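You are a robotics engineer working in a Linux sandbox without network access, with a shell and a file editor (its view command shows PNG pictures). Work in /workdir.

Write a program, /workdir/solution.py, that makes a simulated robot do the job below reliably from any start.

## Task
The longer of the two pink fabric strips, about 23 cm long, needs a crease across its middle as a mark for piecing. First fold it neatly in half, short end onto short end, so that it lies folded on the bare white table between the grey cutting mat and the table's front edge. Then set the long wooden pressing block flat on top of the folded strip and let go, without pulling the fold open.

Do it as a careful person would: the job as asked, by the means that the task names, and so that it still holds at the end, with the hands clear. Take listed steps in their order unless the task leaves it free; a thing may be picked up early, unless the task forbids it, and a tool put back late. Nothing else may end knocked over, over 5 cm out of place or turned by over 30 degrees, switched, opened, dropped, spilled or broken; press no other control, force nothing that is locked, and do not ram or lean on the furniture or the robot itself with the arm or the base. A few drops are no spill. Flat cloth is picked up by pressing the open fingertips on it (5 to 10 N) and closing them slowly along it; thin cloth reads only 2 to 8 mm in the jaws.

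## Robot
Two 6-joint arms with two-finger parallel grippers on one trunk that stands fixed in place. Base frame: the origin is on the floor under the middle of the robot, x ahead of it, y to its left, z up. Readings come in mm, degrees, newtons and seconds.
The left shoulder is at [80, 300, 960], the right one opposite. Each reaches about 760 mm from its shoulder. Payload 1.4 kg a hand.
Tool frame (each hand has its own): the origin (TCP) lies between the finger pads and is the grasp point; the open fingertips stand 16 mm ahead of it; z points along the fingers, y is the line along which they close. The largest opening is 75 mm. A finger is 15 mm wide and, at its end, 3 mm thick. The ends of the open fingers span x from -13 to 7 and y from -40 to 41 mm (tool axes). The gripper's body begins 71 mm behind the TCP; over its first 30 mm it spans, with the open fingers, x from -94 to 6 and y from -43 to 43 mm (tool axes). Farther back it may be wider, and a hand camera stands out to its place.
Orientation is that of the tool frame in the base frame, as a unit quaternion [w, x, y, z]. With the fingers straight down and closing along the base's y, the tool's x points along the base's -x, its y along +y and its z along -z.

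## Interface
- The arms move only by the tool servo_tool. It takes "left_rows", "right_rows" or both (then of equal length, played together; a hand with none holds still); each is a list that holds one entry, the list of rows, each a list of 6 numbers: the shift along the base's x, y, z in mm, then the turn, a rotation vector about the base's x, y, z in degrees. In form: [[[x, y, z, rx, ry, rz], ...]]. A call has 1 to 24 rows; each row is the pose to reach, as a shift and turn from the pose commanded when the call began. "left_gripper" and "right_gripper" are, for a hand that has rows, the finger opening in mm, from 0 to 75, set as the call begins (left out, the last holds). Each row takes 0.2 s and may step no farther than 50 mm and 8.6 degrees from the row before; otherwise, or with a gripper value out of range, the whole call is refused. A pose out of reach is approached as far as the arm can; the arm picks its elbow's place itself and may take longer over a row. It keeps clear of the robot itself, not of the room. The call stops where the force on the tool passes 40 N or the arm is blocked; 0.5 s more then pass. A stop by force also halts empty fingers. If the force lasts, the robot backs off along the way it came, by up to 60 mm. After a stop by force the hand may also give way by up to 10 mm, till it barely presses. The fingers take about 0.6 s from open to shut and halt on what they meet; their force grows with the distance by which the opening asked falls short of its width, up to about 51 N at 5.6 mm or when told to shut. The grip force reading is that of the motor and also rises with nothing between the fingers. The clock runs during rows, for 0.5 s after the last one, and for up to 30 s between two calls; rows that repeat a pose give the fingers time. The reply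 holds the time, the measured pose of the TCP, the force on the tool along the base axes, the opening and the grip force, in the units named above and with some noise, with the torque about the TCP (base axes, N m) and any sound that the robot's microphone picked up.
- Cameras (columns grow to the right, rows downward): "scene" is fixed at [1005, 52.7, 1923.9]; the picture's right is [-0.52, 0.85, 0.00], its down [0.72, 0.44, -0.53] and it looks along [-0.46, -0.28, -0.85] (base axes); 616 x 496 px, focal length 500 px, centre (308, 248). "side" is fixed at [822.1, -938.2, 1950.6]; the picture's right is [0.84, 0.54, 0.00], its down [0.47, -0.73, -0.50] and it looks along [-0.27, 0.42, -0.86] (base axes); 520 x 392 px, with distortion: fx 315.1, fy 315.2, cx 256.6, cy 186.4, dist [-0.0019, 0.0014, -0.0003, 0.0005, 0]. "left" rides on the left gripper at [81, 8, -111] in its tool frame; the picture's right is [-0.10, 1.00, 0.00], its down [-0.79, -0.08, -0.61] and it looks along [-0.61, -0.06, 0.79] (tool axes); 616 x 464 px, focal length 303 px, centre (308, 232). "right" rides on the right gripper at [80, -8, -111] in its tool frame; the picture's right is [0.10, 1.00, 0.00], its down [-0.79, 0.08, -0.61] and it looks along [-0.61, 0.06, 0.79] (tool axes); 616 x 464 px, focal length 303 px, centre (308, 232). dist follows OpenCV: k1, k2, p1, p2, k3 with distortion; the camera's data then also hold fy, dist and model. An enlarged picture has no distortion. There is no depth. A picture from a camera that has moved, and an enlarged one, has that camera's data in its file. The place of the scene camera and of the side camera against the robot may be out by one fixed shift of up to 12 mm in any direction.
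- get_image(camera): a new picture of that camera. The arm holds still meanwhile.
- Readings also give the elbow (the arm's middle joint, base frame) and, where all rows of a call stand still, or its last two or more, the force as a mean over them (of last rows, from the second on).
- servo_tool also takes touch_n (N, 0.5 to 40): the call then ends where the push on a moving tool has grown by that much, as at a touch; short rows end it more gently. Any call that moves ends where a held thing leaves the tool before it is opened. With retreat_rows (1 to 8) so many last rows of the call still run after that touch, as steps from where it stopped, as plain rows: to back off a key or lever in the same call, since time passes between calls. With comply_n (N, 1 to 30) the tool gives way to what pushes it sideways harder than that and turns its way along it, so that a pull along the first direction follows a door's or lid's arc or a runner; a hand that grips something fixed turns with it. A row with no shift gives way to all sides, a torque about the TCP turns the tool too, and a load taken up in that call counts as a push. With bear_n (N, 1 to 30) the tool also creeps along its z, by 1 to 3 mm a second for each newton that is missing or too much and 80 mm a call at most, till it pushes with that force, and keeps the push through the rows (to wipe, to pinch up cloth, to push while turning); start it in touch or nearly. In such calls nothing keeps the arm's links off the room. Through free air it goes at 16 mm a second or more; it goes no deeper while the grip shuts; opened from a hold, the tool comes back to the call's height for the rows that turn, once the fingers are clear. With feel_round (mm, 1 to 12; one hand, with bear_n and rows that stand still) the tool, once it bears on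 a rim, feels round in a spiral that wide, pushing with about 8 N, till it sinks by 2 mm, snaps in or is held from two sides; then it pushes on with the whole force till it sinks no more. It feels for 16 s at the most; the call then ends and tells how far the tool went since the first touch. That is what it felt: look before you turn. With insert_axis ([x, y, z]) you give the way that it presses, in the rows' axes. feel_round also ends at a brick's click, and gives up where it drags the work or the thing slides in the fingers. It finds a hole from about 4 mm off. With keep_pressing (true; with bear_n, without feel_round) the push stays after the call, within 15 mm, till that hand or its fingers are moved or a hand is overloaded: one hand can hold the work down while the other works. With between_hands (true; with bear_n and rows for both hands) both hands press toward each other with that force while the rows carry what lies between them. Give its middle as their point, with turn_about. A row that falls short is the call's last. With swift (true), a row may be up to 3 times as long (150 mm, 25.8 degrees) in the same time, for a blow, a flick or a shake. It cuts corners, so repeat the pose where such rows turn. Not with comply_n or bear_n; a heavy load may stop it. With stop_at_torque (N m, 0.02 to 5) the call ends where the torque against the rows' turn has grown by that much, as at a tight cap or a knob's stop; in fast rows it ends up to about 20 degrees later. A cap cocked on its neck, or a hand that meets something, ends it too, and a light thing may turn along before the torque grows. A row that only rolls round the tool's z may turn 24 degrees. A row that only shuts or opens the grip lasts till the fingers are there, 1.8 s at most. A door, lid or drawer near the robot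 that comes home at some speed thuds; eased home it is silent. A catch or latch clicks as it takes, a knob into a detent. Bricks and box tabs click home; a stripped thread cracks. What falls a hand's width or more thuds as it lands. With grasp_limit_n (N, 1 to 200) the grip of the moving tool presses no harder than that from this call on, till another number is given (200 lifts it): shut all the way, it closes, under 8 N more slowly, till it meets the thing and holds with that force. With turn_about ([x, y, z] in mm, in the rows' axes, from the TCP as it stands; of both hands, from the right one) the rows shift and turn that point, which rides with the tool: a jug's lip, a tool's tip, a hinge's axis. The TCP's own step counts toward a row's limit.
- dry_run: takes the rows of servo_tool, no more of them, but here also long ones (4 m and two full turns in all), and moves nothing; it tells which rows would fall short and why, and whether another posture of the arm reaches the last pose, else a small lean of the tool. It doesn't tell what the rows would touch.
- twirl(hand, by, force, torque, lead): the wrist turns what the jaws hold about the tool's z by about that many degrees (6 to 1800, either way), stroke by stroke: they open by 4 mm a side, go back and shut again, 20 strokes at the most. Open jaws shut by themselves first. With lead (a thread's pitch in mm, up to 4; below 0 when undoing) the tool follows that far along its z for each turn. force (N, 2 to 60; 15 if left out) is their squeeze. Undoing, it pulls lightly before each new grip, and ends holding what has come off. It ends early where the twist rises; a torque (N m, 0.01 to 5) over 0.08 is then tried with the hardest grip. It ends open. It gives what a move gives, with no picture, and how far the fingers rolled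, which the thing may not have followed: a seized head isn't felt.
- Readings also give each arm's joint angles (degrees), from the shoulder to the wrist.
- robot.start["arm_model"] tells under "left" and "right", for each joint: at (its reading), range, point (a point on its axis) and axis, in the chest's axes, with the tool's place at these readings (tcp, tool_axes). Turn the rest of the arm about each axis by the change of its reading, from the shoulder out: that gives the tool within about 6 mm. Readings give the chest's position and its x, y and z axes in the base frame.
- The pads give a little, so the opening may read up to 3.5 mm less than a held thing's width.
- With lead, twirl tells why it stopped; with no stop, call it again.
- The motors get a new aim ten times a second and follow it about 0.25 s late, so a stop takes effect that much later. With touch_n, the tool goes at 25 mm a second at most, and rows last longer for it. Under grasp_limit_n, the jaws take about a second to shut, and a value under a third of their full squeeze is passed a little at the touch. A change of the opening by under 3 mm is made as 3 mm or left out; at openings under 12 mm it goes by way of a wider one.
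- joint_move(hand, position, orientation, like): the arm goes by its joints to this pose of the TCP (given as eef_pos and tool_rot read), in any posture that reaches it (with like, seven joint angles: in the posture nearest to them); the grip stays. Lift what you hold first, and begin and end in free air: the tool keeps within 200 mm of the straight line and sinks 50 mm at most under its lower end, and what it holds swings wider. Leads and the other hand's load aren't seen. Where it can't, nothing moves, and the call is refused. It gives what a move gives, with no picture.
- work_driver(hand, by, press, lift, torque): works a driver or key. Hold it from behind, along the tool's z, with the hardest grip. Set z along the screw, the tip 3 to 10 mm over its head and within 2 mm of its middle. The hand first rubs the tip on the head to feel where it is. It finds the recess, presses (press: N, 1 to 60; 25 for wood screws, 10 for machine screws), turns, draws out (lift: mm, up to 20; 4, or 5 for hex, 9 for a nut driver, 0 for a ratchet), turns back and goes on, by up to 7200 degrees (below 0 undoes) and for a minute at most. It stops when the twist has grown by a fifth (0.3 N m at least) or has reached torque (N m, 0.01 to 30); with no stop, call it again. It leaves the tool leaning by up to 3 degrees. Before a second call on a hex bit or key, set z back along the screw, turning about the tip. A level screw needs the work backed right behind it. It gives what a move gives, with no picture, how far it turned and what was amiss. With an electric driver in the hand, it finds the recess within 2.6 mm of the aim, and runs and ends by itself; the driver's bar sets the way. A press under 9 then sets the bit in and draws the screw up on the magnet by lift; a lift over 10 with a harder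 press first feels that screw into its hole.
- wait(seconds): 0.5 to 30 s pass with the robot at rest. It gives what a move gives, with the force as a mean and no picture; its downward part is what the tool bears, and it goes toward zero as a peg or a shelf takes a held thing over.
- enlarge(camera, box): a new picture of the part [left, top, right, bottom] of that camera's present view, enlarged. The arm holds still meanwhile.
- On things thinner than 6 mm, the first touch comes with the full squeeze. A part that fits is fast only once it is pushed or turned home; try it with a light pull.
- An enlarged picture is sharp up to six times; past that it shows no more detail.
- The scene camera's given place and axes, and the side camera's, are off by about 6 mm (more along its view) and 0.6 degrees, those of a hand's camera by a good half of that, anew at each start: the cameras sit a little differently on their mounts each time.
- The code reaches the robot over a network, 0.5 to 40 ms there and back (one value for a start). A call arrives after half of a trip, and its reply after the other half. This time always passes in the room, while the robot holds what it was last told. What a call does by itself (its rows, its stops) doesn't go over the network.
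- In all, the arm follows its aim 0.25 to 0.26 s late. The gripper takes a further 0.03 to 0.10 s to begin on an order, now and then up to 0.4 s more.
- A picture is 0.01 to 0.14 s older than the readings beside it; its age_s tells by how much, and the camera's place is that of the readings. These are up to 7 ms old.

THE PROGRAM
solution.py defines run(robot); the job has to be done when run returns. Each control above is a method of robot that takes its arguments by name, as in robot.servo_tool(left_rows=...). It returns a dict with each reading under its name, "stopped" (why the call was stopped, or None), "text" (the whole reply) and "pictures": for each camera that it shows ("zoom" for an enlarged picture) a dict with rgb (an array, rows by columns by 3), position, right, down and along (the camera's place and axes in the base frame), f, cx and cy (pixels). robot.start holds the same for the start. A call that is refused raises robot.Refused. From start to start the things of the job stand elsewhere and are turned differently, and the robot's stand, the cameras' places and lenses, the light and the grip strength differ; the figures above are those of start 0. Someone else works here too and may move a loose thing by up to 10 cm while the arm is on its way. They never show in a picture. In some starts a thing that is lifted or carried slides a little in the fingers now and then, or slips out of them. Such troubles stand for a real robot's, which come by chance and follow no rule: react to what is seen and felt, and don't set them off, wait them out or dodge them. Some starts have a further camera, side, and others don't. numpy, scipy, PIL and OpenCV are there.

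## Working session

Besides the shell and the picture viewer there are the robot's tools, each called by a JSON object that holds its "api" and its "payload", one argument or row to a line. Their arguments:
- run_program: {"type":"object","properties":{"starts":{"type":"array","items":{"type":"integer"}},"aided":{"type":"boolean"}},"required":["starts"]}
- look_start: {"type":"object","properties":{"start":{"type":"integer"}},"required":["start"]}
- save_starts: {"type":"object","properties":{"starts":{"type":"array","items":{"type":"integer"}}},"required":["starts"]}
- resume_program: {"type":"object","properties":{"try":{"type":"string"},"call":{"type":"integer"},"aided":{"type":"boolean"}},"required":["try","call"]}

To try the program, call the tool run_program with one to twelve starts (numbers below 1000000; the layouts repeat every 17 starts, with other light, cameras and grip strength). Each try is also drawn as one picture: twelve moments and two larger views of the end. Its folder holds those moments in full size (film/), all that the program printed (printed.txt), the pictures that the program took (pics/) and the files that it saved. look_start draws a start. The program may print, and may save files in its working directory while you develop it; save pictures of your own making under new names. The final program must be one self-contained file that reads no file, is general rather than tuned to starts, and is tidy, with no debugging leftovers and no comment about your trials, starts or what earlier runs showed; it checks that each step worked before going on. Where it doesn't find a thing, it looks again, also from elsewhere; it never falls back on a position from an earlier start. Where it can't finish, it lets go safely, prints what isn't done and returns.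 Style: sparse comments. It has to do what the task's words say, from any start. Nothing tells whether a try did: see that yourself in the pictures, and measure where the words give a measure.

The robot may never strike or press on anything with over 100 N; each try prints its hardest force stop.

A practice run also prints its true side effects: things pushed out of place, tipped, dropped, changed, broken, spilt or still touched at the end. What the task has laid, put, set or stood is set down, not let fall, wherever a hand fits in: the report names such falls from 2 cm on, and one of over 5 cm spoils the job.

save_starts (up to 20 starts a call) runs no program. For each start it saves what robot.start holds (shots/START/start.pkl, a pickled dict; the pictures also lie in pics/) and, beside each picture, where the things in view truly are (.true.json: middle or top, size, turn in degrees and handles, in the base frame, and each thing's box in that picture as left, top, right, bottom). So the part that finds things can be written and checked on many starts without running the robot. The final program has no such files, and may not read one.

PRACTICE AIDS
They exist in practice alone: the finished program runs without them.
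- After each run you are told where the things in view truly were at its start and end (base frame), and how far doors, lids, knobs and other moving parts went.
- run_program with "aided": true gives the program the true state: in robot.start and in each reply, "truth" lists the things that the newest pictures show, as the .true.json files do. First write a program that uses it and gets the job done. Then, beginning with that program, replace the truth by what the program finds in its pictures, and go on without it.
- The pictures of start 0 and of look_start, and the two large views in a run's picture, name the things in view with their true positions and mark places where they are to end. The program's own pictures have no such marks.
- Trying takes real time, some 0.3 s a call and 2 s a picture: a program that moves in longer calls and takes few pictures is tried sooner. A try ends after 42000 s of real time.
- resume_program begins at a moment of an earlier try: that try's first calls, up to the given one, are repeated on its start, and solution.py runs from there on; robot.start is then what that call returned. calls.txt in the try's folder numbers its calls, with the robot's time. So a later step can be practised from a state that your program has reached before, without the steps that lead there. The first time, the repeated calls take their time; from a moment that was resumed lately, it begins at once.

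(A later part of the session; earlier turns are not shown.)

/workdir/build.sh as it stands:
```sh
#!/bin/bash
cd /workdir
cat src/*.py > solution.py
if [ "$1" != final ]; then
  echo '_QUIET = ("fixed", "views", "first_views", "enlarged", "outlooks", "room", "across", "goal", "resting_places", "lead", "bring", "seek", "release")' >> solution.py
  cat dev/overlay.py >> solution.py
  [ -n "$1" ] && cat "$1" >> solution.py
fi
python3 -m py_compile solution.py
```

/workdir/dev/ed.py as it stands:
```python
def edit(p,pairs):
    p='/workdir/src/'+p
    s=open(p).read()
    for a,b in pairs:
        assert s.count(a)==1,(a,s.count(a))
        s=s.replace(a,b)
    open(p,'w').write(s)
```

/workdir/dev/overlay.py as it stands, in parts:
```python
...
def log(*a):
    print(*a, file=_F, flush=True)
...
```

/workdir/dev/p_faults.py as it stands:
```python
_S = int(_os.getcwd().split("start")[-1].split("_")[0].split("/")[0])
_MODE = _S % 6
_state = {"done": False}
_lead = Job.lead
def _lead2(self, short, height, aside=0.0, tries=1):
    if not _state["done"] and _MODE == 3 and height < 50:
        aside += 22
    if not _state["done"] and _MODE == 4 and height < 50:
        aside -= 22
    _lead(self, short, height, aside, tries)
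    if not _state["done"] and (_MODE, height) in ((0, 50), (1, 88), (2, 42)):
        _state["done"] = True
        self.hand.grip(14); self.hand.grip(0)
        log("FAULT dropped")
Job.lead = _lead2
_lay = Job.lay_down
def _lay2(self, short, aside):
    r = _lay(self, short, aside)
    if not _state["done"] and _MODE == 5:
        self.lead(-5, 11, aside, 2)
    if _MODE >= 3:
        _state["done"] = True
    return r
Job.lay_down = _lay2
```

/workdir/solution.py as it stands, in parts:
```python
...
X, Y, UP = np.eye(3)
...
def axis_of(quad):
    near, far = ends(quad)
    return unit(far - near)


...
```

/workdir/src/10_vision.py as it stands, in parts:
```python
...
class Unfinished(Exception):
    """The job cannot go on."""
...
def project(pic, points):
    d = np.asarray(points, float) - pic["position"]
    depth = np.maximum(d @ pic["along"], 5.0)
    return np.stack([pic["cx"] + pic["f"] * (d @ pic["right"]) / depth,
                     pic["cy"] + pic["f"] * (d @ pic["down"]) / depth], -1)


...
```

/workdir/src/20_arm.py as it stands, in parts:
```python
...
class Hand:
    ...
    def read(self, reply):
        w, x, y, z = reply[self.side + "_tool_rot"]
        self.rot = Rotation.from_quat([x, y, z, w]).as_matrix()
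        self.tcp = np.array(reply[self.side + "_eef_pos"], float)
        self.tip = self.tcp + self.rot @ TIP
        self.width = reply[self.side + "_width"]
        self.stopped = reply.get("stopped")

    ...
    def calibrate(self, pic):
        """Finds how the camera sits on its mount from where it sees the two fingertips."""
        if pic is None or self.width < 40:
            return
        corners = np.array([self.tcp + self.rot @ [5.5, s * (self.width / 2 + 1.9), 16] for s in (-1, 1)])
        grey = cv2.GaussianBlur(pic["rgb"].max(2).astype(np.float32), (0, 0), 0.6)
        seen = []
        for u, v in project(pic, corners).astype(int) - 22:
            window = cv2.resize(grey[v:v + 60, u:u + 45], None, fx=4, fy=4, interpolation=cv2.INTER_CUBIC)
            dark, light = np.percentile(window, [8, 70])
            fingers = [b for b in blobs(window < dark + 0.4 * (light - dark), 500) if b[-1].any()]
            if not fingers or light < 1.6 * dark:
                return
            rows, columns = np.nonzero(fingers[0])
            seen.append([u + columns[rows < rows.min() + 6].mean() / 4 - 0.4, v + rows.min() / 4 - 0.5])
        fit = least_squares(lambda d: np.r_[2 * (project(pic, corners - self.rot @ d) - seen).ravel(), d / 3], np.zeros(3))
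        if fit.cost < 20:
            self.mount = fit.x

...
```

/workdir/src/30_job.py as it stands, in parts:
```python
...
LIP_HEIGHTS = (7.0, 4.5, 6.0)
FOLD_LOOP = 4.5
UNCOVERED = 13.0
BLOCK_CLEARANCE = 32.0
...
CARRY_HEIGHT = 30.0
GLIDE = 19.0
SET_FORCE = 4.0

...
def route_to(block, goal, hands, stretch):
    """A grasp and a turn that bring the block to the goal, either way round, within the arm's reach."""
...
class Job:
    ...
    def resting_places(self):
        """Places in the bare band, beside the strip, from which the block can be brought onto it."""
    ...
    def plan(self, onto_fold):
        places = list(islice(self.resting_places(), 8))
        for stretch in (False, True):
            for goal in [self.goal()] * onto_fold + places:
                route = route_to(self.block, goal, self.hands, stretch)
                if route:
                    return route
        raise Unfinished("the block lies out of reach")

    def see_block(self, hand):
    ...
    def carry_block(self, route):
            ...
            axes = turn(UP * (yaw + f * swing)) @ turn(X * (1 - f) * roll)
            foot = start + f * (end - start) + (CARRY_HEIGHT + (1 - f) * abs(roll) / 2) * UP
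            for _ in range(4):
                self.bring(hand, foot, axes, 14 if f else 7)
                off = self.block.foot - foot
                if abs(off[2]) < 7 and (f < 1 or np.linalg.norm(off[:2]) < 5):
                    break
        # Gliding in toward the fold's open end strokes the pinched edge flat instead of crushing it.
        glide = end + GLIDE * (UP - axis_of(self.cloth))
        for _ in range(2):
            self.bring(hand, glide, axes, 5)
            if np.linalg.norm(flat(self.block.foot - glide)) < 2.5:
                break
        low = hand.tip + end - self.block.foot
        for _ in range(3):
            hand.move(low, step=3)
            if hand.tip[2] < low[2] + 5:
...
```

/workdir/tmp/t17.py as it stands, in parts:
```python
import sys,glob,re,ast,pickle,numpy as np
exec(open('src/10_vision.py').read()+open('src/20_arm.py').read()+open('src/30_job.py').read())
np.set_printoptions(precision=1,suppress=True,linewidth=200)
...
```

```bash
cd /workdir && grep -n "TRUE long\|TRUE wood\|judge_fold\|> reopen\|> pinch\|> take_block\|> carry_block\|> lay_down\|^! \|> let_go" runs/028_start404/log.txt | cut -c1-150
```

```text
3:    TRUE long pink ([[458, -436, 880], [520, -425, 880], [482, -204, 880], [420, -207, 880]], 880)
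4:    TRUE wooden pr ([388, -99, 900], 107, 0)
35:    TRUE long pink ([[458, -436, 880], [521, -425, 880], [482, -204, 880], [419, -207, 880]], 880)
40:    TRUE long pink ([[470, -440, 888], [515, -429, 880], [479, -214, 880], [417, -219, 880]], 890)
41:> pinch -> 1.20 ends=([489.3, -423.8, 877.9], [452.1, -196.8, 877.9]) skew=[ 0.5 -5.7  1.4] tip=[ 489.6 -414.6  879.2]
43:    TRUE long pink ([[459, -437, 896], [507, -427, 888], [481, -213, 880], [419, -215, 880]], 899)
45:    TRUE long pink ([[464, -454, 896], [512, -443, 887], [481, -229, 880], [419, -232, 880]], 899)
48:    TRUE long pink ([[462, -447, 922], [512, -436, 914], [481, -233, 880], [419, -235, 880]], 925)
50:    TRUE long pink ([[456, -350, 978], [504, -338, 970], [480, -232, 880], [417, -238, 880]], 979)
55:    TRUE long pink ([[446, -313, 938], [493, -298, 927], [480, -232, 880], [417, -238, 880]], 939)
60:    TRUE long pink ([[439, -289, 900], [488, -273, 889], [479, -232, 880], [417, -238, 880]], 902)
65:    TRUE long pink ([[437, -283, 898], [485, -267, 887], [478, -232, 880], [416, -238, 880]], 900)
70:    TRUE long pink ([[435, -278, 897], [482, -262, 885], [475, -228, 880], [413, -236, 880]], 898)
72:    TRUE long pink ([[435, -279, 897], [482, -262, 885], [475, -228, 880], [413, -236, 880]], 898)
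77:    TRUE long pink ([[430, -275, 897], [478, -257, 885], [469, -223, 880], [408, -233, 880]], 899)
79:    TRUE long pink ([[430, -274, 898], [477, -256, 885], [468, -222, 880], [407, -233, 880]], 899)
84:    TRUE long pink ([[429, -269, 901], [476, -251, 889], [468, -219, 880], [407, -230, 880]], 902)
86:    TRUE long pink ([[426, -269, 899], [474, -250, 887], [467, -218, 880], [406, -230, 880]], 900)
91:    TRUE long pink ([[425, -267, 899], [473, -248, 887], [466, -217, 880], [405, -229, 880]], 900)
95:> lay_down -> -1.86 
97:    TRUE long pink ([[412, -246, 901], [471, -233, 899], [466, -217, 880], [405, -229, 880]], 901)
99:    TRUE long pink ([[409, -237, 890], [467, -223, 893], [466, -217, 880], [405, -229, 880]], 893)
106:> judge_fold -> True mid=[ 451.1 -277.7  878. ] yaw=108.6 L=-0.8 W=-0.2
124:> take_block -> None 
126:    TRUE wooden pr ([383, -100, 921], 107, 2)
130:    TRUE wooden pr ([387, -98, 929], 107, 1)
134:    TRUE long pink ([[409, -240, 891], [467, -223, 893], [466, -217, 880], [405, -229, 880]], 893)
135:    TRUE wooden pr ([408, -138, 900], 105, 0)
136:! carry_block: Setback('the right arm was stopped in row 5 (right hand): the held thing left the tool; the commanded pose is now the measured one'
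139:> let_go -> None 
169:> take_block -> None 
171:    TRUE long pink ([[414, -239, 880], [469, -228, 893], [467, -219, 880], [406, -231, 880]], 893)
172:    TRUE wooden pr ([405, -141, 900], 104, 0)
175:! carry_block: Setback('the block slid in the fingers')
177:    TRUE long pink ([[414, -239, 880], [468, -228, 893], [467, -219, 880], [406, -231, 880]], 893)
180:    TRUE wooden pr ([405, -140, 900], 104, 0)
182:> let_go -> None 
212:    TRUE long pink ([[413, -239, 880], [468, -228, 893], [467, -219, 880], [405, -231, 880]], 893)
213:    TRUE wooden pr ([404, -141, 900], 104, 0)
214:> take_block -> None 
216:    TRUE long pink ([[410, -243, 888], [468, -230, 893], [467, -219, 880], [406, -231, 880]], 893)
217:    TRUE wooden pr ([399, -142, 919], 105, 2)
221:    TRUE wooden pr ([402, -142, 927], 105, 1)
225:    TRUE wooden pr ([433, -88, 940], 94, 2)
229:    TRUE wooden pr ([468, -40, 933], 85, 1)
233:    TRUE wooden pr ([469, -54, 915], 85, 1)
237:    TRUE wooden pr ([468, -43, 910], 85, 0)
239:    TRUE wooden pr ([466, -37, 905], 85, 0)
241:    TRUE wooden pr ([465, -37, 900], 85, 0)
245:> carry_block -> None 
256:> judge_fold -> True mid=[ 449.1 -283.9  878. ] yaw=108.7 L=2.1 W=-2.1
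281:    TRUE wooden pr ([466, -37, 900], 85, 0)
282:> take_block -> None 
284:    TRUE wooden pr ([461, -40, 918], 85, 2)
288:    TRUE wooden pr ([463, -39, 920], 85, 1)
292:    TRUE wooden pr ([466, -36, 933], 85, 1)
296:    TRUE wooden pr ([458, -79, 937], 55, 1)
300:    TRUE wooden pr ([459, -132, 937], 23, 1)
304:    TRUE wooden pr ([461, -155, 900], 8, 0)
305:! carry_block: Setback('the right arm was stopped in row 6 (right hand): the held thing left the tool; the commanded pose is now the measured one'
308:> let_go -> None 
324:> judge_fold -> True mid=[ 447.9 -282.1  878. ] yaw=108.3 L=1.8 W=-2.7
342:    TRUE wooden pr ([461, -154, 900], 8, 0)
343:> take_block -> None 
345:    TRUE wooden pr ([457, -157, 919], 8, 2)
349:    TRUE wooden pr ([461, -156, 924], 8, 1)
353:    TRUE wooden pr ([461, -156, 930], 8, 0)
357:    TRUE wooden pr ([458, -194, 936], -18, 1)
361:    TRUE wooden pr ([451, -236, 933], -45, 1)
365:    TRUE wooden pr ([445, -277, 933], -71, 1)
369:    TRUE wooden pr ([448, -297, 929], -72, 2)
373:    TRUE long pink ([[419, -241, 881], [462, -229, 881], [467, -219, 880], [406, -231, 880]], 883)
374:    TRUE wooden pr ([447, -288, 901], -72, 1)
376:    TRUE long pink ([[418, -241, 881], [462, -229, 881], [467, -219, 880], [406, -231, 880]], 883)
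378:    TRUE long pink ([[418, -241, 881], [462, -230, 881], [467, -219, 880], [406, -231, 880]], 882)
379:    TRUE wooden pr ([446, -288, 901], -72, 0)
381:> carry_block -> None 
```

```bash
cd /workdir && cat > tmp/t20.py <<'EOF'
import glob,ast,numpy as np,re,sys
rows=[]
for r in sorted(sum([glob.glob(f'runs/{p}_*') for p in sys.argv[1:]],[])):
    L=open(r+'/log.txt').read().splitlines()
    ks=[i for i,l in enumerate(L) if l.startswith('> carry_block')]
    if not ks: continue
    k=ks[-1]
    h=[i for i in range(k) if L[i].startswith('> held_block')][-1]
    def last(tag,upto):
        l=[l for l in L[:upto] if tag in l][-1]
        return ast.literal_eval(l.split('pink ' if 'long' in tag else 'pr ')[1])
    q0=np.array(last('TRUE long',h)[0],float); q1=np.array(last('TRUE long',k)[0],float)
    b0=np.array(last('TRUE wooden',h)[0],float); b1=np.array(last('TRUE wooden',k)[0],float)
    if abs(q1[0,2]-q1[3,2])>4: continue
    e=q1[2]-q1[3]; a=np.array([-e[1],e[0],0]); a/=np.linalg.norm(a); a*=np.sign(a[1])
    rel=lambda q:(q[:2].mean(0)-q[2:].mean(0))@a
    side=L[k-1].split()[2] if 0 else [l for l in L[:k] if ' n=' in l][-1].split()[2]
    rows.append((np.linalg.norm(q1[0]-q1[1]),r[5:],side,(b1-b0)@a,b0[2]-b1[2],rel(q0),rel(q1),q0[0,2]-880,q0[1,2]-880,np.linalg.norm(q0[0]-q0[1]),max(np.linalg.norm(q1[0]-q1[3]),np.linalg.norm(q1[1]-q1[2]))))
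for w,n,s,lat,dz,r0,r1,z0,z1,w0,c in sorted(rows):
    print(f'{n:14s} {s} lat {lat:4.0f} dz {dz:3.0f} rel {r0:+3.0f}->{r1:+3.0f} z {z0:.0f},{z1:.0f} w {w0:.0f}->{w:.0f} corner {c:.0f}')
EOF
python3 tmp/t20.py 022 023 024 025 026 027 028
```

```text
022_start261   r lat   11 dz  21 rel  -6-> +2 z 11,12 w 59->42 corner 13
024_start282   r lat   15 dz  30 rel  -9-> -8 z 10,11 w 58->45 corner 14
028_start404   r lat    9 dz  28 rel -12->-11 z 8,13 w 60->45 corner 16
028_start400   r lat   10 dz  26 rel -13->-11 z 10,11 w 58->46 corner 19
023_start261   r lat   15 dz  26 rel  -4-> +0 z 11,11 w 59->51 corner 9
027_start306   r lat   13 dz  23 rel  -4-> -0 z 11,11 w 59->52 corner 14
023_start269   r lat    9 dz  26 rel  -9->-13 z 7,11 w 54->52 corner 16
023_start278   r lat   13 dz  23 rel  -7-> -1 z 11,11 w 60->53 corner 9
023_start272   r lat   11 dz  28 rel  -8-> -4 z 11,11 w 60->61 corner 7
022_start262   r lat   10 dz  22 rel -10-> -4 z 11,11 w 60->61 corner 9
026_start300   r lat   10 dz  23 rel  -2-> +6 z 11,13 w 59->61 corner 11
025_start296   r lat   12 dz  25 rel -10-> -7 z 11,11 w 60->62 corner 11
024_start265   r lat   15 dz  24 rel  -9-> -5 z 10,10 w 57->62 corner 10
028_start401   r lat   12 dz  28 rel  -8-> -4 z 12,11 w 60->62 corner 9
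025_start291   r lat   15 dz  27 rel  -5-> +2 z 11,12 w 61->62 corner 7
022_start266   r lat   10 dz  21 rel  -5-> +3 z 11,11 w 60->62 corner 5
023_start277   r lat   13 dz  30 rel  +3-> +8 z 11,12 w 59->62 corner 12
023_start274   r lat   15 dz  25 rel  -6-> +0 z 10,11 w 60->62 corner 5
028_start411   r lat   13 dz  24 rel  -9-> -4 z 11,11 w 60->62 corner 9
022_start259   r lat   19 dz  22 rel  +1-> +7 z 10,12 w 60->62 corner 10
024_start286   r lat    9 dz  20 rel -11-> -6 z 10,11 w 61->62 corner 13
025_start269   r lat    8 dz  22 rel -11-> -5 z 11,11 w 61->62 corner 12
024_start284   r lat   20 dz  21 rel  -6-> +3 z 10,11 w 59->62 corner 6
025_start282   r lat   14 dz  22 rel  -7-> -1 z 11,11 w 59->62 corner 7
028_start402   r lat    7 dz  18 rel  -6-> +6 z 11,11 w 60->62 corner 10
024_start287   r lat   15 dz  30 rel -10-> -6 z 11,11 w 61->62 corner 9
027_start313   r lat   11 dz  21 rel  -7-> -7 z 4,7 w 63->62 corner 12
025_start295   r lat   13 dz  26 rel  -6-> +4 z 10,12 w 60->62 corner 8
024_start281   r lat    9 dz  18 rel  -9-> -6 z 10,11 w 61->63 corner 10
028_start409   r lat   12 dz  18 rel  -6-> -2 z 10,11 w 60->63 corner 6
023_start271   r lat   21 dz  20 rel  -8-> -5 z 8,10 w 60->63 corner 10
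028_start407   r lat   16 dz  24 rel  -7-> -2 z 11,11 w 60->63 corner 9
022_start264   r lat   13 dz  25 rel -10-> -5 z 11,11 w 60->63 corner 9
025_start292   r lat   16 dz  20 rel  -0-> +7 z 11,11 w 61->63 corner 11
025_start289   r lat   14 dz  22 rel  -9-> -4 z 11,11 w 59->63 corner 9
028_start403   r lat   15 dz  26 rel  -8-> -3 z 11,11 w 60->63 corner 8
023_start273   r lat   14 dz  25 rel  -9-> -6 z 11,11 w 60->63 corner 10
024_start280   r lat   15 dz  29 rel  -8-> -4 z 11,11 w 60->63 corner 9
024_start283   r lat   14 dz  20 rel  -6-> +5 z 11,11 w 60->63 corner 9
028_start406   r lat   15 dz  25 rel  -5-> +2 z 11,12 w 59->63 corner 7
022_start260   r lat   13 dz  27 rel  -6-> +2 z 11,11 w 59->63 corner 8
023_start275   r lat   13 dz  22 rel  -6-> -0 z 10,11 w 60->63 corner 4
024_start279   r lat   13 dz  25 rel -10-> -5 z 11,11 w 60->63 corner 10
028_start410   r lat   22 dz  21 rel  -8-> -4 z 10,11 w 60->63 corner 8
027_start308   r lat   12 dz  25 rel  -1-> +8 z 5,9 w 63->63 corner 11
023_start270   r lat   14 dz  24 rel  -8-> -3 z 11,11 w 60->63 corner 8
025_start293   r lat   14 dz  24 rel  -3-> +3 z 10,12 w 59->63 corner 8
023_start276   r lat   10 dz  26 rel -10-> -5 z 11,11 w 61->63 corner 10
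028_start408   r lat   15 dz  29 rel  -9-> -2 z 11,11 w 59->63 corner 5
025_start290   r lat   13 dz  22 rel  -9-> -4 z 10,11 w 61->63 corner 8
022_start267   r lat   18 dz  26 rel  -9-> -3 z 11,11 w 60->63 corner 7
022_start263   r lat   12 dz  21 rel  -7-> +0 z 11,11 w 59->63 corner 6
024_start285   r lat   15 dz  25 rel  -9-> -2 z 12,11 w 60->63 corner 9
027_start307   r lat   13 dz  21 rel  -6-> -3 z 3,6 w 62->63 corner 6
025_start288   r lat   16 dz  29 rel -11-> -7 z 10,11 w 61->63 corner 10
026_start304   r lat   14 dz  31 rel  -5-> -3 z 6,10 w 62->63 corner 7
027_start311   r lat   11 dz  28 rel  -0-> +7 z 4,7 w 63->63 corner 13
022_start258   r lat   17 dz  23 rel  -5-> +5 z 10,12 w 60->63 corner 10
028_start405   r lat    8 dz  19 rel  -8-> -1 z 11,11 w 62->63 corner 7
025_start294   r lat   17 dz  19 rel  -7-> +4 z 11,12 w 60->63 corner 9
026_start302   r lat   10 dz  19 rel  +0->+10 z 6,9 w 62->63 corner 15
023_start268   r lat   11 dz  22 rel  -4-> +5 z 10,12 w 60->63 corner 9
024_start260   r lat   19 dz  20 rel  -4-> +2 z 11,8 w 60->63 corner 7
025_start299   r lat   13 dz  29 rel -11-> -7 z 11,11 w 60->63 corner 10
022_start265   r lat   19 dz  22 rel -10-> -7 z 10,11 w 59->64 corner 12
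022_start254   r lat   15 dz  26 rel -11-> -7 z 11,11 w 60->64 corner 11
026_start303   r lat    7 dz  21 rel  -6-> -0 z 5,10 w 63->64 corner 7
027_start301   r lat   15 dz  30 rel  -4-> -2 z 5,6 w 63->64 corner 10
022_start257   r lat   14 dz  19 rel  -7-> -0 z 10,12 w 59->64 corner 5
027_start310   r lat   14 dz  31 rel  -6-> -4 z 4,7 w 63->64 corner 15
026_start305   r lat   15 dz  28 rel  -1-> +8 z 3,10 w 62->64 corner 13
027_start309   r lat    8 dz  21 rel  -5-> +2 z 5,11 w 63->64 corner 5
```

```bash
cd /workdir && for r in 028_start404 028_start400 027_start306; do echo $r; grep -n "^  #\|> carry_block\|> held" runs/$r/log.txt | cut -c1-150 | awk '/carry_block/{k=NR} {a[NR]=$0} END{for(i=k-12;i<=k;i++)print a[i]}'; done; tail -5 runs/028_start404/calls.txt; ls dev
```

```text
028_start404
362:  #163 get_image right
363:> held_block -> Block([454.6, -242.2, 908.7] yaw -45.7 tilt [-0.2 -0.7] s 0.92) 
364:  #164 t=182.2 r n=5 d=[ -7.5 -40.2  -0.8  -0.8  -0.2 -26. ] g=None b=None tcp=[448.4, -284.2, 937.0] F=[-1.5, 0.3, -4.2] w=60.4/51.1  
366:  #165 get_image right
367:> held_block -> Block([448.1, -282.3, 908.7] yaw -71.4 tilt [-0.1 -0.7] s 0.92) 
368:  #166 t=183.8 r n=5 d=[  5.8 -18.2 -11.7   0.9   0.1  -0.3] g=None b=None tcp=[451.3, -302.9, 933.0] F=[-0.3, 1.5, -2.1] w=60.4/50.6  
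370:  #167 get_image right
371:> held_block -> Block([451.5, -300.5, 904.4] yaw -72.4 tilt [ 0.6 -0.5] s 0.92) 
372:  #168 t=186.5 r n=11 d=[ -3.6  18.4 -26.4   0.    0.    0. ] g=None b=None tcp=[448.0, -287.5, 907.2] F=[3.8, -1.6, 0.2] w=59.7/48.1  
375:  #169 t=188.2 r n=6 d=[0. 0. 0. 0. 0. 0.] g=None b=4.0 tcp=[447.9, -287.6, 906.8] F=[4.83, -1.01, 3.09] w=59.7/48.1  
377:  #170 t=189.9 r n=5 d=[0. 0. 0. 0. 0. 0.] g=75.0 b=None tcp=[449.8, -286.8, 906.6] F=[2.49, -0.92, 1.72] w=74.6/0.0  
380:  #171 t=192.1 r n=8 d=[-4.9 11.  62.1 -0.1 -0.   0. ] g=None b=None tcp=[444.2, -275.9, 960.4] F=[-1.3, -0.6, -3.1] w=74.6/0.1  
381:> carry_block -> None 
028_start400
296:  #128 get_image right
297:> held_block -> Block([425.5, -205.7, 911.0] yaw 107.1 tilt [-0.1 -0.9] s 0.92) 
298:  #129 t=138.9 r n=5 d=[ -2.1 -62.7  -2.7  -0.1  -0.5   5.6] g=None b=None tcp=[425.4, -270.0, 934.0] F=[-2.9, 0.2, -5.0] w=60.0/58.6  
300:  #130 get_image right
301:> held_block -> Block([423.5, -268.4, 909.7] yaw 112.6 tilt [-0.2 -0.6] s 0.92) 
302:  #131 t=140.5 r n=5 d=[  7.3 -17.6 -12.4  -0.5  -0.2   0.2] g=None b=None tcp=[430.2, -287.1, 927.9] F=[-2.7, -0.6, -2.8] w=60.0/59.2  
304:  #132 get_image right
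305:> held_block -> Block([428.6, -285.3, 903.6] yaw 112.9 tilt [-0.4 -0.1] s 0.92) 
306:  #133 t=143.3 r n=11 d=[ -5.1  16.6 -25.3   0.    0.    0. ] g=None b=None tcp=[428.5, -275.0, 902.4] F=[3.8, -0.3, -1.0] w=60.0/59.1  
309:  #134 t=145.0 r n=6 d=[0. 0. 0. 0. 0. 0.] g=None b=4.0 tcp=[428.6, -275.1, 902.0] F=[5.54, -1.17, 2.95] w=60.0/58.9  
311:  #135 t=146.5 r n=5 d=[0. 0. 0. 0. 0. 0.] g=75.0 b=None tcp=[428.9, -275.1, 900.3] F=[4.57, -0.89, 1.42] w=74.9/0.0  
314:  #136 t=148.8 r n=9 d=[  7.7 -20.9  68.    0.2  -0.1  -0. ] g=None b=None tcp=[433.7, -290.0, 957.4] F=[-1.2, 1.0, -2.5] w=74.9/0.1 REACH 
315:> carry_block -> None 
027_start306
191:  #87 get_image right
192:> held_block -> Block([438.2, -265.9, 921.3] yaw 101.9 tilt [-1.3 -1.1] s 0.95) 
193:  #88 t=89.7 r n=1 d=[-0.5 -3.  -8.3 -1.4  1.  -0.1] g=None b=None tcp=[437.2, -273.8, 938.2] F=[-4.0, 0.8, -4.7] w=59.5/51.5  
195:  #89 get_image right
197:> held_block -> Block([437.2, -269.9, 913.7] yaw 102.0 tilt [0.2 0.2] s 0.92) 
198:  #90 t=91.3 r n=5 d=[  3.9 -18.3 -11.8   0.1  -0.2  -0.3] g=None b=None tcp=[441.8, -292.2, 928.4] F=[-4.1, 0.9, -3.0] w=59.5/51.2  
200:  #91 get_image right
201:> held_block -> Block([442.1, -287.8, 903.6] yaw 101.9 tilt [ 0.  -0.1] s 0.91) 
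202:  #92 t=94.0 r n=10 d=[ -4.8  18.3 -20.7   0.    0.    0. ] g=None b=None tcp=[439.9, -276.6, 906.4] F=[5.8, -2.3, 1.1] w=59.5/51.1  
205:  #93 t=95.7 r n=6 d=[0. 0. 0. 0. 0. 0.] g=None b=4.0 tcp=[440.0, -276.4, 906.1] F=[6.55, -2.65, 2.88] w=59.5/50.6  
207:  #94 t=97.6 r n=5 d=[0. 0. 0. 0. 0. 0.] g=75.0 b=None tcp=[439.2, -275.2, 903.1] F=[4.57, -1.55, 1.2] w=74.9/0.0  
210:  #95 t=100.2 r n=10 d=[  5.4 -32.6  67.6  -0.2  -3.1  -0.1] g=None b=None tcp=[445.5, -305.0, 970.5] F=[-2.8, 1.4, -3.3] w=74.9/0.1  
211:> carry_block -> None 
172 193.0 s servo_tool
173 193.0 s get_image
174 195.9 s servo_tool
175 195.9 s get_image
176 195.9 s get_image
crop.py
e1.py
e2.py
e3.py
e4.py
e5.py
e6.py
ed.py
kin.py
lib0.py
lib1.py
mont.py
over.py
overlay.py
p_faults.py
p_gap.py
p_noside.py
p_replay.py
summ.py
vis0.py
vis1.py
```

```bash
cd /workdir && cat dev/p_replay.py; cp solution.py tmp/sol_028.py; PYTHONPATH=dev python3 - <<'EOF'
from ed import edit
edit('30_job.py',[
('GLIDE = 19.0\n','GLIDE_RUN, GLIDE_HEIGHT = 32.0, 19.0\n'),
('glide = end + GLIDE * (UP - axis_of(self.cloth))','glide = end + GLIDE_HEIGHT * UP - GLIDE_RUN * axis_of(self.cloth)'),
])
EOF
cat > dev/p_r1.py <<'EOF'
_S = int(_os.getcwd().split("start")[-1].split("_")[0].split("/")[0])
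_REPLAY = {404: ("028_start404", 165), 400: ("028_start400", 130), 306: ("027_start306", 89)}[_S]
EOF
cat >> dev/p_r1.py <<'EOF'
if _S == 306:
    exec(open("/workdir/dev/p_faults.py").read())
EOF
./build.sh dev/p_r1.py
```

```text
_S = int(_os.getcwd().split("start")[-1].split("_")[0].split("/")[0])
_REPLAY = {210: ("013_start210", 52), 212: ("013_start212", 48), 205: ("013_start205", 66)}[_S]
```

{"api": "resume_program", "payload": {
  "try": "028_start404",
  "call": 165,
  "aided": true
}}

```text
start 404: the program ran to its end; ended at 182 s after 0 calls; force stops 0; side effects: clapper is still touched; picture: runs/029_start404/film.png
truly, at the start (base frame, mm): long pink fabric strip middle [470.0, -318.0, 880.0], its own corners [[458.0, -436.0, 880.0], [520.0, -425.0, 880.0], [482.0, -204.0, 880.0], [420.0, -207.0, 880.0]], 100% lying open; cutting table front strip top [425.0, -500.0, 880.0], turned -90.0 degrees; wooden pressing clapper middle [388.0, -99.0, 900.0], turned 107.0 degrees
truly, at the end (base frame, mm): long pink fabric strip middle [454.0, -280.0, 882.0], its own corners [[410.0, -243.0, 888.0], [468.0, -230.0, 893.0], [467.0, -219.0, 880.0], [406.0, -231.0, 880.0]], 55% lying open; cutting table front strip top [425.0, -500.0, 880.0], turned -90.0 degrees; wooden pressing clapper middle [445.0, -277.0, 933.0], turned -71.0 degrees; clear quilting ruler middle [792.0, -378.0, 885.0], turned -90.0 degrees; blue and cream quilt unit middle [819.0, -445.0, 883.0], its own corners [[683.0, -389.0, 883.0], [685.0, -499.0, 883.0], [950.0, -499.0, 883.0], [950.0, -390.0, 883.0]], 100% lying open
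! carry_block: Setback('the right arm was stopped in row 5 (right hand): the held thing left the tool; the commanded pose is now t
! carry_block: Setback('the block slid in the fingers')
! carry_block: KeyError('right')
Not done: folding the strip and setting the block on it ('right').
```

{"api": "resume_program", "payload": {
  "try": "028_start400",
  "call": 130,
  "aided": true
}}

```text
start 400: the program ran to its end; ended at 165 s after 12 calls; force stops 1, the hardest at 40 N; side effects: none; picture: runs/030_start400/film.png
truly, at the start (base frame, mm): long pink fabric strip middle [470.0, -318.0, 880.0], its own corners [[458.0, -436.0, 880.0], [520.0, -425.0, 880.0], [482.0, -204.0, 880.0], [420.0, -207.0, 880.0]], 100% lying open; cutting table front strip top [425.0, -500.0, 880.0], turned -90.0 degrees; wooden pressing clapper middle [438.0, 1.0, 900.0], turned -72.0 degrees
truly, at the end (base frame, mm): long pink fabric strip middle [426.0, -261.0, 880.0], its own corners [[378.0, -226.0, 881.0], [436.0, -204.0, 881.0], [432.0, -199.0, 880.0], [372.0, -216.0, 880.0]], 56% lying open; cutting table front strip top [425.0, -500.0, 880.0], turned -90.0 degrees; wooden pressing clapper middle [430.0, -280.0, 901.0], turned 113.0 degrees
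! carry_block: Setback('the left arm was stopped in row 5 (left hand): the force on the tool passed its limit at 40 N (the reading
```

{"api": "resume_program", "payload": {
  "try": "027_start306",
  "call": 89,
  "aided": true
}}

```text
start 306: the program ran to its end; ended at 112 s after 12 calls; force stops 0; side effects: none; picture: runs/031_start306/film.png
truly, at the start (base frame, mm): long pink fabric strip middle [470.0, -318.0, 880.0], its own corners [[458.0, -436.0, 880.0], [520.0, -425.0, 880.0], [482.0, -204.0, 880.0], [420.0, -207.0, 880.0]], 100% lying open; cutting table front strip top [425.0, -500.0, 880.0], turned -90.0 degrees; wooden pressing clapper middle [446.0, 33.0, 900.0], turned 71.0 degrees
truly, at the end (base frame, mm): long pink fabric strip middle [432.0, -260.0, 880.0], its own corners [[389.0, -211.0, 881.0], [450.0, -198.0, 881.0], [456.0, -208.0, 880.0], [394.0, -210.0, 880.0]], 55% lying open; cutting table front strip top [425.0, -500.0, 880.0], turned -90.0 degrees; wooden pressing clapper middle [437.0, -277.0, 901.0], turned 102.0 degrees
! check_held: Setback("the strip's end was not held")
! take_block: Setback('the block was moved')
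```

```bash
cd /workdir && PYTHONPATH=dev python3 - <<'EOF'
from ed import edit
edit('30_job.py',[
('GLIDE_RUN, GLIDE_HEIGHT = 32.0, 19.0\n','GLIDE_RUN, GLIDE_HEIGHT = 31.0, 19.0\n'),
('FOLD_LOOP = 4.5\n','FOLD_LOOP = 3.0\n'),
('''        places = list(islice(self.resting_places(), 8))
        for stretch in (False, True):
            for goal in [self.goal()] * onto_fold + places:
                route = route_to(self.block, goal, self.hands, stretch)
                if route:
                    return route
        raise Unfinished("the block lies out of reach")
''','''        """The hand that measured the fold is the one to set the block on it, after a handover if need be."""
        ways = [(place, self.hands) for place in islice(self.resting_places(), 8)]
        if onto_fold:
            ways = [(self.goal(), self.hands[:1]), *ways, (self.goal(), self.hands[1:])]
        for stretch, (goal, hands) in product((False, True), ways):
            route = route_to(self.block, goal, hands, stretch)
            if route:
                return route
        raise Unfinished("the block lies out of reach")
'''),
])
edit('20_arm.py',[
('''        fit = least_squares(lambda d: np.r_[2 * (project(pic, corners - self.rot @ d) - seen).ravel(), d / 3], np.zeros(3))
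''','''        fit = least_squares(lambda d: np.r_[2 * (project(pic, corners - self.rot @ d) - seen).ravel(), d / 3],
                            np.zeros(3))
''')])
EOF
./build.sh
```

```text
(no output)
```

{"api": "run_program", "payload": {
  "starts": [400,404,261,282,412,413,414,415,416,417,418,419],
  "aided": true
}}

```text
start 400: the program ran to its end; ended at 76 s after 71 calls; force stops 0; side effects: none; picture: runs/032_start400/film.png
truly, at the start (base frame, mm): long pink fabric strip middle [470.0, -318.0, 880.0], its own corners [[458.0, -436.0, 880.0], [520.0, -425.0, 880.0], [482.0, -204.0, 880.0], [420.0, -207.0, 880.0]], 100% lying open; cutting table front strip top [425.0, -500.0, 880.0], turned -90.0 degrees; wooden pressing clapper middle [438.0, 1.0, 900.0], turned -72.0 degrees
truly, at the end (base frame, mm): long pink fabric strip middle [442.0, -272.0, 880.0], its own corners [[398.0, -232.0, 881.0], [458.0, -214.0, 881.0], [455.0, -210.0, 880.0], [394.0, -222.0, 880.0]], 57% lying open; cutting table front strip top [425.0, -500.0, 880.0], turned -90.0 degrees; wooden pressing clapper middle [442.0, -268.0, 901.0], turned 107.0 degrees

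start 404: the program ran to its end; ended at 82 s after 81 calls; force stops 0; side effects: none; picture: runs/032_start404/film.png
truly, at the start (base frame, mm): long pink fabric strip middle [470.0, -318.0, 880.0], its own corners [[458.0, -436.0, 880.0], [520.0, -425.0, 880.0], [482.0, -204.0, 880.0], [420.0, -207.0, 880.0]], 100% lying open; cutting table front strip top [425.0, -500.0, 880.0], turned -90.0 degrees; wooden pressing clapper middle [388.0, -99.0, 900.0], turned 107.0 degrees
truly, at the end (base frame, mm): long pink fabric strip middle [459.0, -283.0, 880.0], its own corners [[418.0, -231.0, 881.0], [480.0, -220.0, 882.0], [480.0, -231.0, 880.0], [418.0, -234.0, 880.0]], 56% lying open; cutting table front strip top [425.0, -500.0, 880.0], turned -90.0 degrees; wooden pressing clapper middle [456.0, -290.0, 901.0], turned -79.0 degrees

start 261: the program ran to its end; ended at 72 s after 66 calls; force stops 0; side effects: none; picture: runs/032_start261/film.png
truly, at the start (base frame, mm): long pink fabric strip middle [470.0, -318.0, 880.0], its own corners [[458.0, -436.0, 880.0], [520.0, -425.0, 880.0], [482.0, -204.0, 880.0], [420.0, -207.0, 880.0]], 100% lying open; cutting table front strip top [425.0, -500.0, 880.0], turned -90.0 degrees; wooden pressing clapper middle [435.0, -34.0, 900.0], turned -99.0 degrees
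truly, at the end (base frame, mm): long pink fabric strip middle [447.0, -264.0, 880.0], its own corners [[407.0, -213.0, 881.0], [468.0, -202.0, 881.0], [468.0, -212.0, 880.0], [406.0, -215.0, 880.0]], 56% lying open; cutting table front strip top [425.0, -500.0, 880.0], turned -90.0 degrees; wooden pressing clapper middle [450.0, -272.0, 901.0], turned -79.0 degrees

start 282: the program ran to its end; ended at 76 s after 71 calls; force stops 0; side effects: none; picture: runs/032_start282/film.png
truly, at the start (base frame, mm): long pink fabric strip middle [470.0, -318.0, 880.0], its own corners [[458.0, -436.0, 880.0], [520.0, -425.0, 880.0], [482.0, -204.0, 880.0], [420.0, -207.0, 880.0]], 100% lying open; cutting table front strip top [425.0, -500.0, 880.0], turned -90.0 degrees; wooden pressing clapper middle [473.0, -34.0, 900.0], turned 83.0 degrees
truly, at the end (base frame, mm): long pink fabric strip middle [439.0, -265.0, 880.0], its own corners [[394.0, -224.0, 881.0], [455.0, -207.0, 881.0], [455.0, -204.0, 880.0], [393.0, -213.0, 880.0]], 56% lying open; cutting table front strip top [425.0, -500.0, 880.0], turned -90.0 degrees; wooden pressing clapper middle [441.0, -278.0, 901.0], turned 106.0 degrees

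start 412: the program ran to its end; ended at 138 s after 122 calls; force stops 0; side effects: none; picture: runs/032_start412/film.png
truly, at the start (base frame, mm): long pink fabric strip middle [470.0, -318.0, 880.0], its own corners [[458.0, -436.0, 880.0], [520.0, -425.0, 880.0], [482.0, -204.0, 880.0], [420.0, -207.0, 880.0]], 100% lying open; cutting table front strip top [425.0, -500.0, 880.0], turned -90.0 degrees; wooden pressing clapper middle [492.0, -92.0, 900.0], turned -103.0 degrees
truly, at the end (base frame, mm): long pink fabric strip middle [454.0, -288.0, 880.0], its own corners [[410.0, -246.0, 881.0], [471.0, -231.0, 881.0], [469.0, -228.0, 880.0], [407.0, -237.0, 880.0]], 55% lying open; cutting table front strip top [425.0, -500.0, 880.0], turned -90.0 degrees; wooden pressing clapper middle [461.0, -297.0, 901.0], turned -76.0 degrees
! carry_block: Setback('the right arm was stopped in row 5 (right hand): the held thing left the tool; the commanded pose is now t

start 413: the program ran to its end; ended at 72 s after 68 calls; force stops 0; side effects: none; picture: runs/032_start413/film.png
truly, at the start (base frame, mm): long pink fabric strip middle [470.0, -318.0, 880.0], its own corners [[458.0, -436.0, 880.0], [520.0, -425.0, 880.0], [482.0, -204.0, 880.0], [420.0, -207.0, 880.0]], 100% lying open; cutting table front strip top [425.0, -500.0, 880.0], turned -90.0 degrees; wooden pressing clapper middle [500.0, -15.0, 900.0], turned 92.0 degrees
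truly, at the end (base frame, mm): long pink fabric strip middle [440.0, -263.0, 880.0], its own corners [[393.0, -222.0, 881.0], [453.0, -203.0, 881.0], [453.0, -204.0, 880.0], [392.0, -217.0, 880.0]], 53% lying open; cutting table front strip top [425.0, -500.0, 880.0], turned -90.0 degrees; wooden pressing clapper middle [438.0, -266.0, 901.0], turned -73.0 degrees

start 414: the program ran to its end; ended at 74 s after 67 calls; force stops 0; side effects: none; picture: runs/032_start414/film.png
truly, at the start (base frame, mm): long pink fabric strip middle [470.0, -318.0, 880.0], its own corners [[458.0, -436.0, 880.0], [520.0, -425.0, 880.0], [482.0, -204.0, 880.0], [420.0, -207.0, 880.0]], 100% lying open; cutting table front strip top [425.0, -500.0, 880.0], turned -90.0 degrees; wooden pressing clapper middle [435.0, -34.0, 900.0], turned -99.0 degrees
truly, at the end (base frame, mm): long pink fabric strip middle [439.0, -263.0, 880.0], its own corners [[393.0, -218.0, 883.0], [453.0, -201.0, 881.0], [456.0, -208.0, 880.0], [395.0, -216.0, 880.0]], 53% lying open; cutting table front strip top [425.0, -500.0, 880.0], turned -90.0 degrees; wooden pressing clapper middle [446.0, -281.0, 901.0], turned -74.0 degrees

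start 415: the program ran to its end; ended at 69 s after 64 calls; force stops 0; side effects: none; picture: runs/032_start415/film.png
truly, at the start (base frame, mm): long pink fabric strip middle [470.0, -318.0, 880.0], its own corners [[458.0, -436.0, 880.0], [520.0, -425.0, 880.0], [482.0, -204.0, 880.0], [420.0, -207.0, 880.0]], 100% lying open; cutting table front strip top [425.0, -500.0, 880.0], turned -90.0 degrees; wooden pressing clapper middle [467.0, -68.0, 900.0], turned -92.0 degrees
truly, at the end (base frame, mm): long pink fabric strip middle [432.0, -268.0, 880.0], its own corners [[385.0, -232.0, 881.0], [444.0, -210.0, 881.0], [442.0, -206.0, 880.0], [381.0, -220.0, 880.0]], 56% lying open; cutting table front strip top [425.0, -500.0, 880.0], turned -90.0 degrees; wooden pressing clapper middle [438.0, -288.0, 901.0], turned -69.0 degrees

start 416: the program ran to its end; ended at 73 s after 69 calls; force stops 0; side effects: none; picture: runs/032_start416/film.png
truly, at the start (base frame, mm): long pink fabric strip middle [470.0, -368.0, 880.0], its own corners [[458.0, -486.0, 880.0], [520.0, -475.0, 880.0], [482.0, -254.0, 880.0], [420.0, -257.0, 880.0]], 100% lying open; cutting table front strip top [425.0, -550.0, 880.0], turned -90.0 degrees; wooden pressing clapper middle [443.0, -65.0, 900.0], turned 87.0 degrees
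truly, at the end (base frame, mm): long pink fabric strip middle [441.0, -316.0, 880.0], its own corners [[401.0, -273.0, 881.0], [463.0, -260.0, 881.0], [459.0, -257.0, 880.0], [397.0, -263.0, 880.0]], 56% lying open; cutting table front strip top [425.0, -550.0, 880.0], turned -90.0 degrees; wooden pressing clapper middle [450.0, -325.0, 901.0], turned 103.0 degrees

start 417: the program ran to its end; ended at 75 s after 65 calls; force stops 0; side effects: none; picture: runs/032_start417/film.png
truly, at the start (base frame, mm): long pink fabric strip middle [470.0, -318.0, 880.0], its own corners [[458.0, -436.0, 880.0], [520.0, -425.0, 880.0], [482.0, -204.0, 880.0], [420.0, -207.0, 880.0]], 100% lying open; cutting table front strip top [425.0, -500.0, 880.0], turned -90.0 degrees; wooden pressing clapper middle [438.0, 1.0, 900.0], turned -72.0 degrees
truly, at the end (base frame, mm): long pink fabric strip middle [445.0, -270.0, 880.0], its own corners [[404.0, -226.0, 881.0], [465.0, -213.0, 881.0], [462.0, -209.0, 880.0], [401.0, -216.0, 880.0]], 57% lying open; cutting table front strip top [425.0, -500.0, 880.0], turned -90.0 degrees; wooden pressing clapper middle [443.0, -260.0, 901.0], turned 103.0 degrees

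start 418: the program ran to its end; ended at 72 s after 67 calls; force stops 0; side effects: none; picture: runs/032_start418/film.png
truly, at the start (base frame, mm): long pink fabric strip middle [470.0, -318.0, 880.0], its own corners [[458.0, -436.0, 880.0], [520.0, -425.0, 880.0], [482.0, -204.0, 880.0], [420.0, -207.0, 880.0]], 100% lying open; cutting table front strip top [425.0, -500.0, 880.0], turned -90.0 degrees; wooden pressing clapper middle [473.0, -34.0, 900.0], turned 83.0 degrees
truly, at the end (base frame, mm): long pink fabric strip middle [441.0, -264.0, 880.0], its own corners [[398.0, -222.0, 881.0], [460.0, -207.0, 881.0], [458.0, -204.0, 880.0], [396.0, -211.0, 880.0]], 56% lying open; cutting table front strip top [425.0, -500.0, 880.0], turned -90.0 degrees; wooden pressing clapper middle [445.0, -278.0, 901.0], turned 104.0 degrees

start 419: the program ran to its end; ended at 76 s after 69 calls; force stops 0; side effects: none; picture: runs/032_start419/film.png
truly, at the start (base frame, mm): long pink fabric strip middle [470.0, -318.0, 880.0], its own corners [[458.0, -436.0, 880.0], [520.0, -425.0, 880.0], [482.0, -204.0, 880.0], [420.0, -207.0, 880.0]], 100% lying open; cutting table front strip top [425.0, -500.0, 880.0], turned -90.0 degrees; wooden pressing clapper middle [372.0, -133.0, 900.0], turned 99.0 degrees
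truly, at the end (base frame, mm): long pink fabric strip middle [459.0, -282.0, 880.0], its own corners [[410.0, -239.0, 881.0], [470.0, -218.0, 881.0], [473.0, -227.0, 880.0], [412.0, -238.0, 880.0]], 54% lying open; cutting table front strip top [425.0, -500.0, 880.0], turned -90.0 degrees; wooden pressing clapper middle [465.0, -297.0, 901.0], turned 108.0 degrees
```

```bash
cd /workdir && python3 dev/summ.py 032; python3 tmp/t20.py 032; grep -n "TRUE long\|TRUE wood\|judge_fold\|> reopen\|> pinch\|> take_block\|> carry_block\|> lay_down\|^! \|> let_go" runs/032_start412/log.txt | cut -c1-150 | sed -n '14,60p'
```

```text
032_start261 L6  corners 2,10 w 62/62 01-23 along +6 side -2 top 881 | blk z901 tilt 0 along -5 side +1 | J:T L=-1.4 W=0.9 pinch1 take1
032_start282 L10 corners 11,3 w 63/63 01-23 along -7 side +1 top 881 | blk z901 tilt 0 along -11 side -2 | J:T L=1.6 W=-0.8 pinch1 take1
032_start400 L9  corners 11,5 w 63/62 01-23 along -8 side -1 top 882 | blk z901 tilt 0 along +7 side +1 | J:T L=0.9 W=-0.9 pinch1 take1
032_start404 L13 corners 3,11 w 63/62 01-23 along +7 side -1 top 882 | blk z901 tilt 0 along -4 side -5 | J:T L=0.1 W=-0.8 pinch1 take1
032_start412 L4  corners 9,4 w 63/63 01-23 along -6 side -1 top 882 | blk z901 tilt 0 along -7 side +6 | J:T L=1.2 W=0.3 T L=1.5 W=-1.4 pinch1 take3
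032_start413 L5  corners 5,1 w 63/62 01-23 along -2 side +0 top 881 | blk z901 tilt 0 along +1 side -1 | J:T L=-0.1 W=0.7 pinch1 take1
032_start414 L6  corners 3,8 w 62/62 01-23 along +3 side +2 top 883 | blk z901 tilt 0 along -16 side +2 | J:T L=-0.6 W=-0.3 pinch1 take1
032_start415 L7  corners 13,4 w 63/63 01-23 along -9 side +0 top 881 | blk z901 tilt 0 along -18 side -2 | J:T L=1.3 W=-0.9 pinch1 take1 REACH1
032_start416 L8  corners 11,5 w 63/62 01-23 along -7 side -2 top 882 | blk z901 tilt 0 along -7 side +6 | J:T L=1.3 W=1.5 pinch1 take1
032_start417 L9  corners 10,5 w 62/61 01-23 along -7 side -1 top 881 | blk z901 tilt 0 along +12 side -0 | J:T L=0.7 W=-0.3 pinch1 take1
032_start418 L10 corners 11,4 w 64/62 01-23 along -7 side -0 top 881 | blk z901 tilt 0 along -12 side +0 | J:T L=1.4 W=-0.7 pinch1 take1
032_start419 L11 corners 2,9 w 64/62 01-23 along +5 side +1 top 881 | blk z901 tilt 0 along -13 side +2 | J:T L=-2.1 W=0.8 pinch1 take1
032_start261   r lat   25 dz  30 rel  -4-> +6 z 11,12 w 59->62 corner 10
032_start417   r lat   35 dz  16 rel -11-> -7 z 11,11 w 60->62 corner 10
032_start414   r lat   21 dz  23 rel  -7-> +3 z 12,11 w 59->62 corner 8
032_start400   r lat   28 dz  21 rel -11-> -8 z 11,11 w 60->63 corner 11
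032_start412   r lat   23 dz  19 rel -10-> -6 z 11,11 w 58->63 corner 10
032_start413   r lat   35 dz  15 rel  -9-> -2 z 11,11 w 60->63 corner 5
032_start415   r lat   18 dz  19 rel -11-> -8 z 11,11 w 60->63 corner 13
032_start404   r lat   27 dz  17 rel  -9-> +7 z 11,12 w 61->63 corner 11
032_start282   r lat   25 dz  27 rel -11-> -7 z 11,11 w 60->63 corner 11
032_start416   r lat   23 dz  22 rel -11-> -7 z 11,11 w 60->63 corner 11
032_start419   r lat   20 dz  22 rel  -7-> +4 z 10,11 w 60->64 corner 10
032_start418   r lat   27 dz  20 rel -12-> -7 z 11,11 w 60->64 corner 11
68:    TRUE long pink ([[428, -283, 892], [477, -264, 888], [470, -229, 880], [408, -237, 880]], 898)
70:    TRUE long pink ([[428, -282, 892], [476, -263, 888], [470, -229, 880], [408, -237, 880]], 898)
75:    TRUE long pink ([[426, -280, 891], [475, -261, 886], [470, -229, 880], [408, -237, 880]], 897)
79:> lay_down -> -1.44 
81:    TRUE long pink ([[413, -249, 891], [471, -237, 891], [470, -229, 880], [408, -237, 880]], 893)
89:> judge_fold -> True mid=[ 456.6 -285.9  882.4] yaw=104.4 L=1.2 W=0.3
107:    TRUE wooden pr ([490, -92, 900], -104, 0)
108:> take_block -> None 
110:    TRUE wooden pr ([489, -91, 932], -104, 0)
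114:    TRUE wooden pr ([476, -154, 924], -94, 2)
118:    TRUE wooden pr ([478, -154, 928], -94, 1)
122:    TRUE long pink ([[419, -255, 897], [466, -239, 881], [470, -229, 880], [408, -237, 880]], 897)
123:    TRUE wooden pr ([479, -187, 901], -89, 1)
124:! carry_block: Setback('the right arm was stopped in row 5 (right hand): the held thing left the tool; the commanded pose is now the measured one'
127:> let_go -> None 
155:    TRUE wooden pr ([480, -187, 901], -89, 1)
156:> take_block -> None 
158:    TRUE long pink ([[413, -249, 891], [470, -237, 891], [470, -229, 880], [408, -237, 880]], 893)
159:    TRUE wooden pr ([477, -188, 924], -89, 2)
163:    TRUE wooden pr ([480, -185, 931], -89, 1)
167:    TRUE wooden pr ([459, -126, 930], -89, 2)
171:    TRUE wooden pr ([441, -63, 933], -90, 1)
175:    TRUE wooden pr ([445, -91, 912], -90, 2)
179:    TRUE wooden pr ([438, -69, 909], -90, 1)
181:    TRUE wooden pr ([440, -59, 903], -91, 1)
183:    TRUE wooden pr ([439, -59, 900], -91, 0)
187:> carry_block -> None 
198:> judge_fold -> True mid=[ 454.  -289.9  882.4] yaw=104.4 L=1.5 W=-1.4
221:    TRUE wooden pr ([438, -59, 900], -91, 0)
222:> take_block -> None 
224:    TRUE wooden pr ([435, -60, 923], -91, 1)
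228:    TRUE wooden pr ([438, -56, 929], -91, 1)
232:    TRUE wooden pr ([441, -112, 925], -87, 1)
234:    TRUE wooden pr ([441, -112, 924], -87, 1)
237:    TRUE wooden pr ([447, -174, 931], -82, 1)
239:    TRUE wooden pr ([448, -174, 931], -82, 1)
242:    TRUE wooden pr ([450, -233, 934], -79, 1)
246:    TRUE wooden pr ([453, -290, 934], -76, 1)
250:    TRUE wooden pr ([458, -320, 926], -76, 1)
254:    TRUE wooden pr ([461, -320, 920], -76, 1)
258:    TRUE long pink ([[410, -246, 882], [470, -231, 882], [469, -228, 880], [407, -237, 880]], 882)
259:    TRUE wooden pr ([460, -297, 901], -76, 1)
261:    TRUE long pink ([[410, -246, 882], [471, -231, 881], [469, -228, 880], [407, -237, 880]], 882)
263:    TRUE wooden pr ([460, -297, 901], -76, 0)
265:    TRUE long pink ([[410, -246, 881], [471, -231, 881], [469, -228, 880], [407, -237, 880]], 882)
266:    TRUE wooden pr ([461, -297, 901], -76, 0)
268:> carry_block -> None 
```

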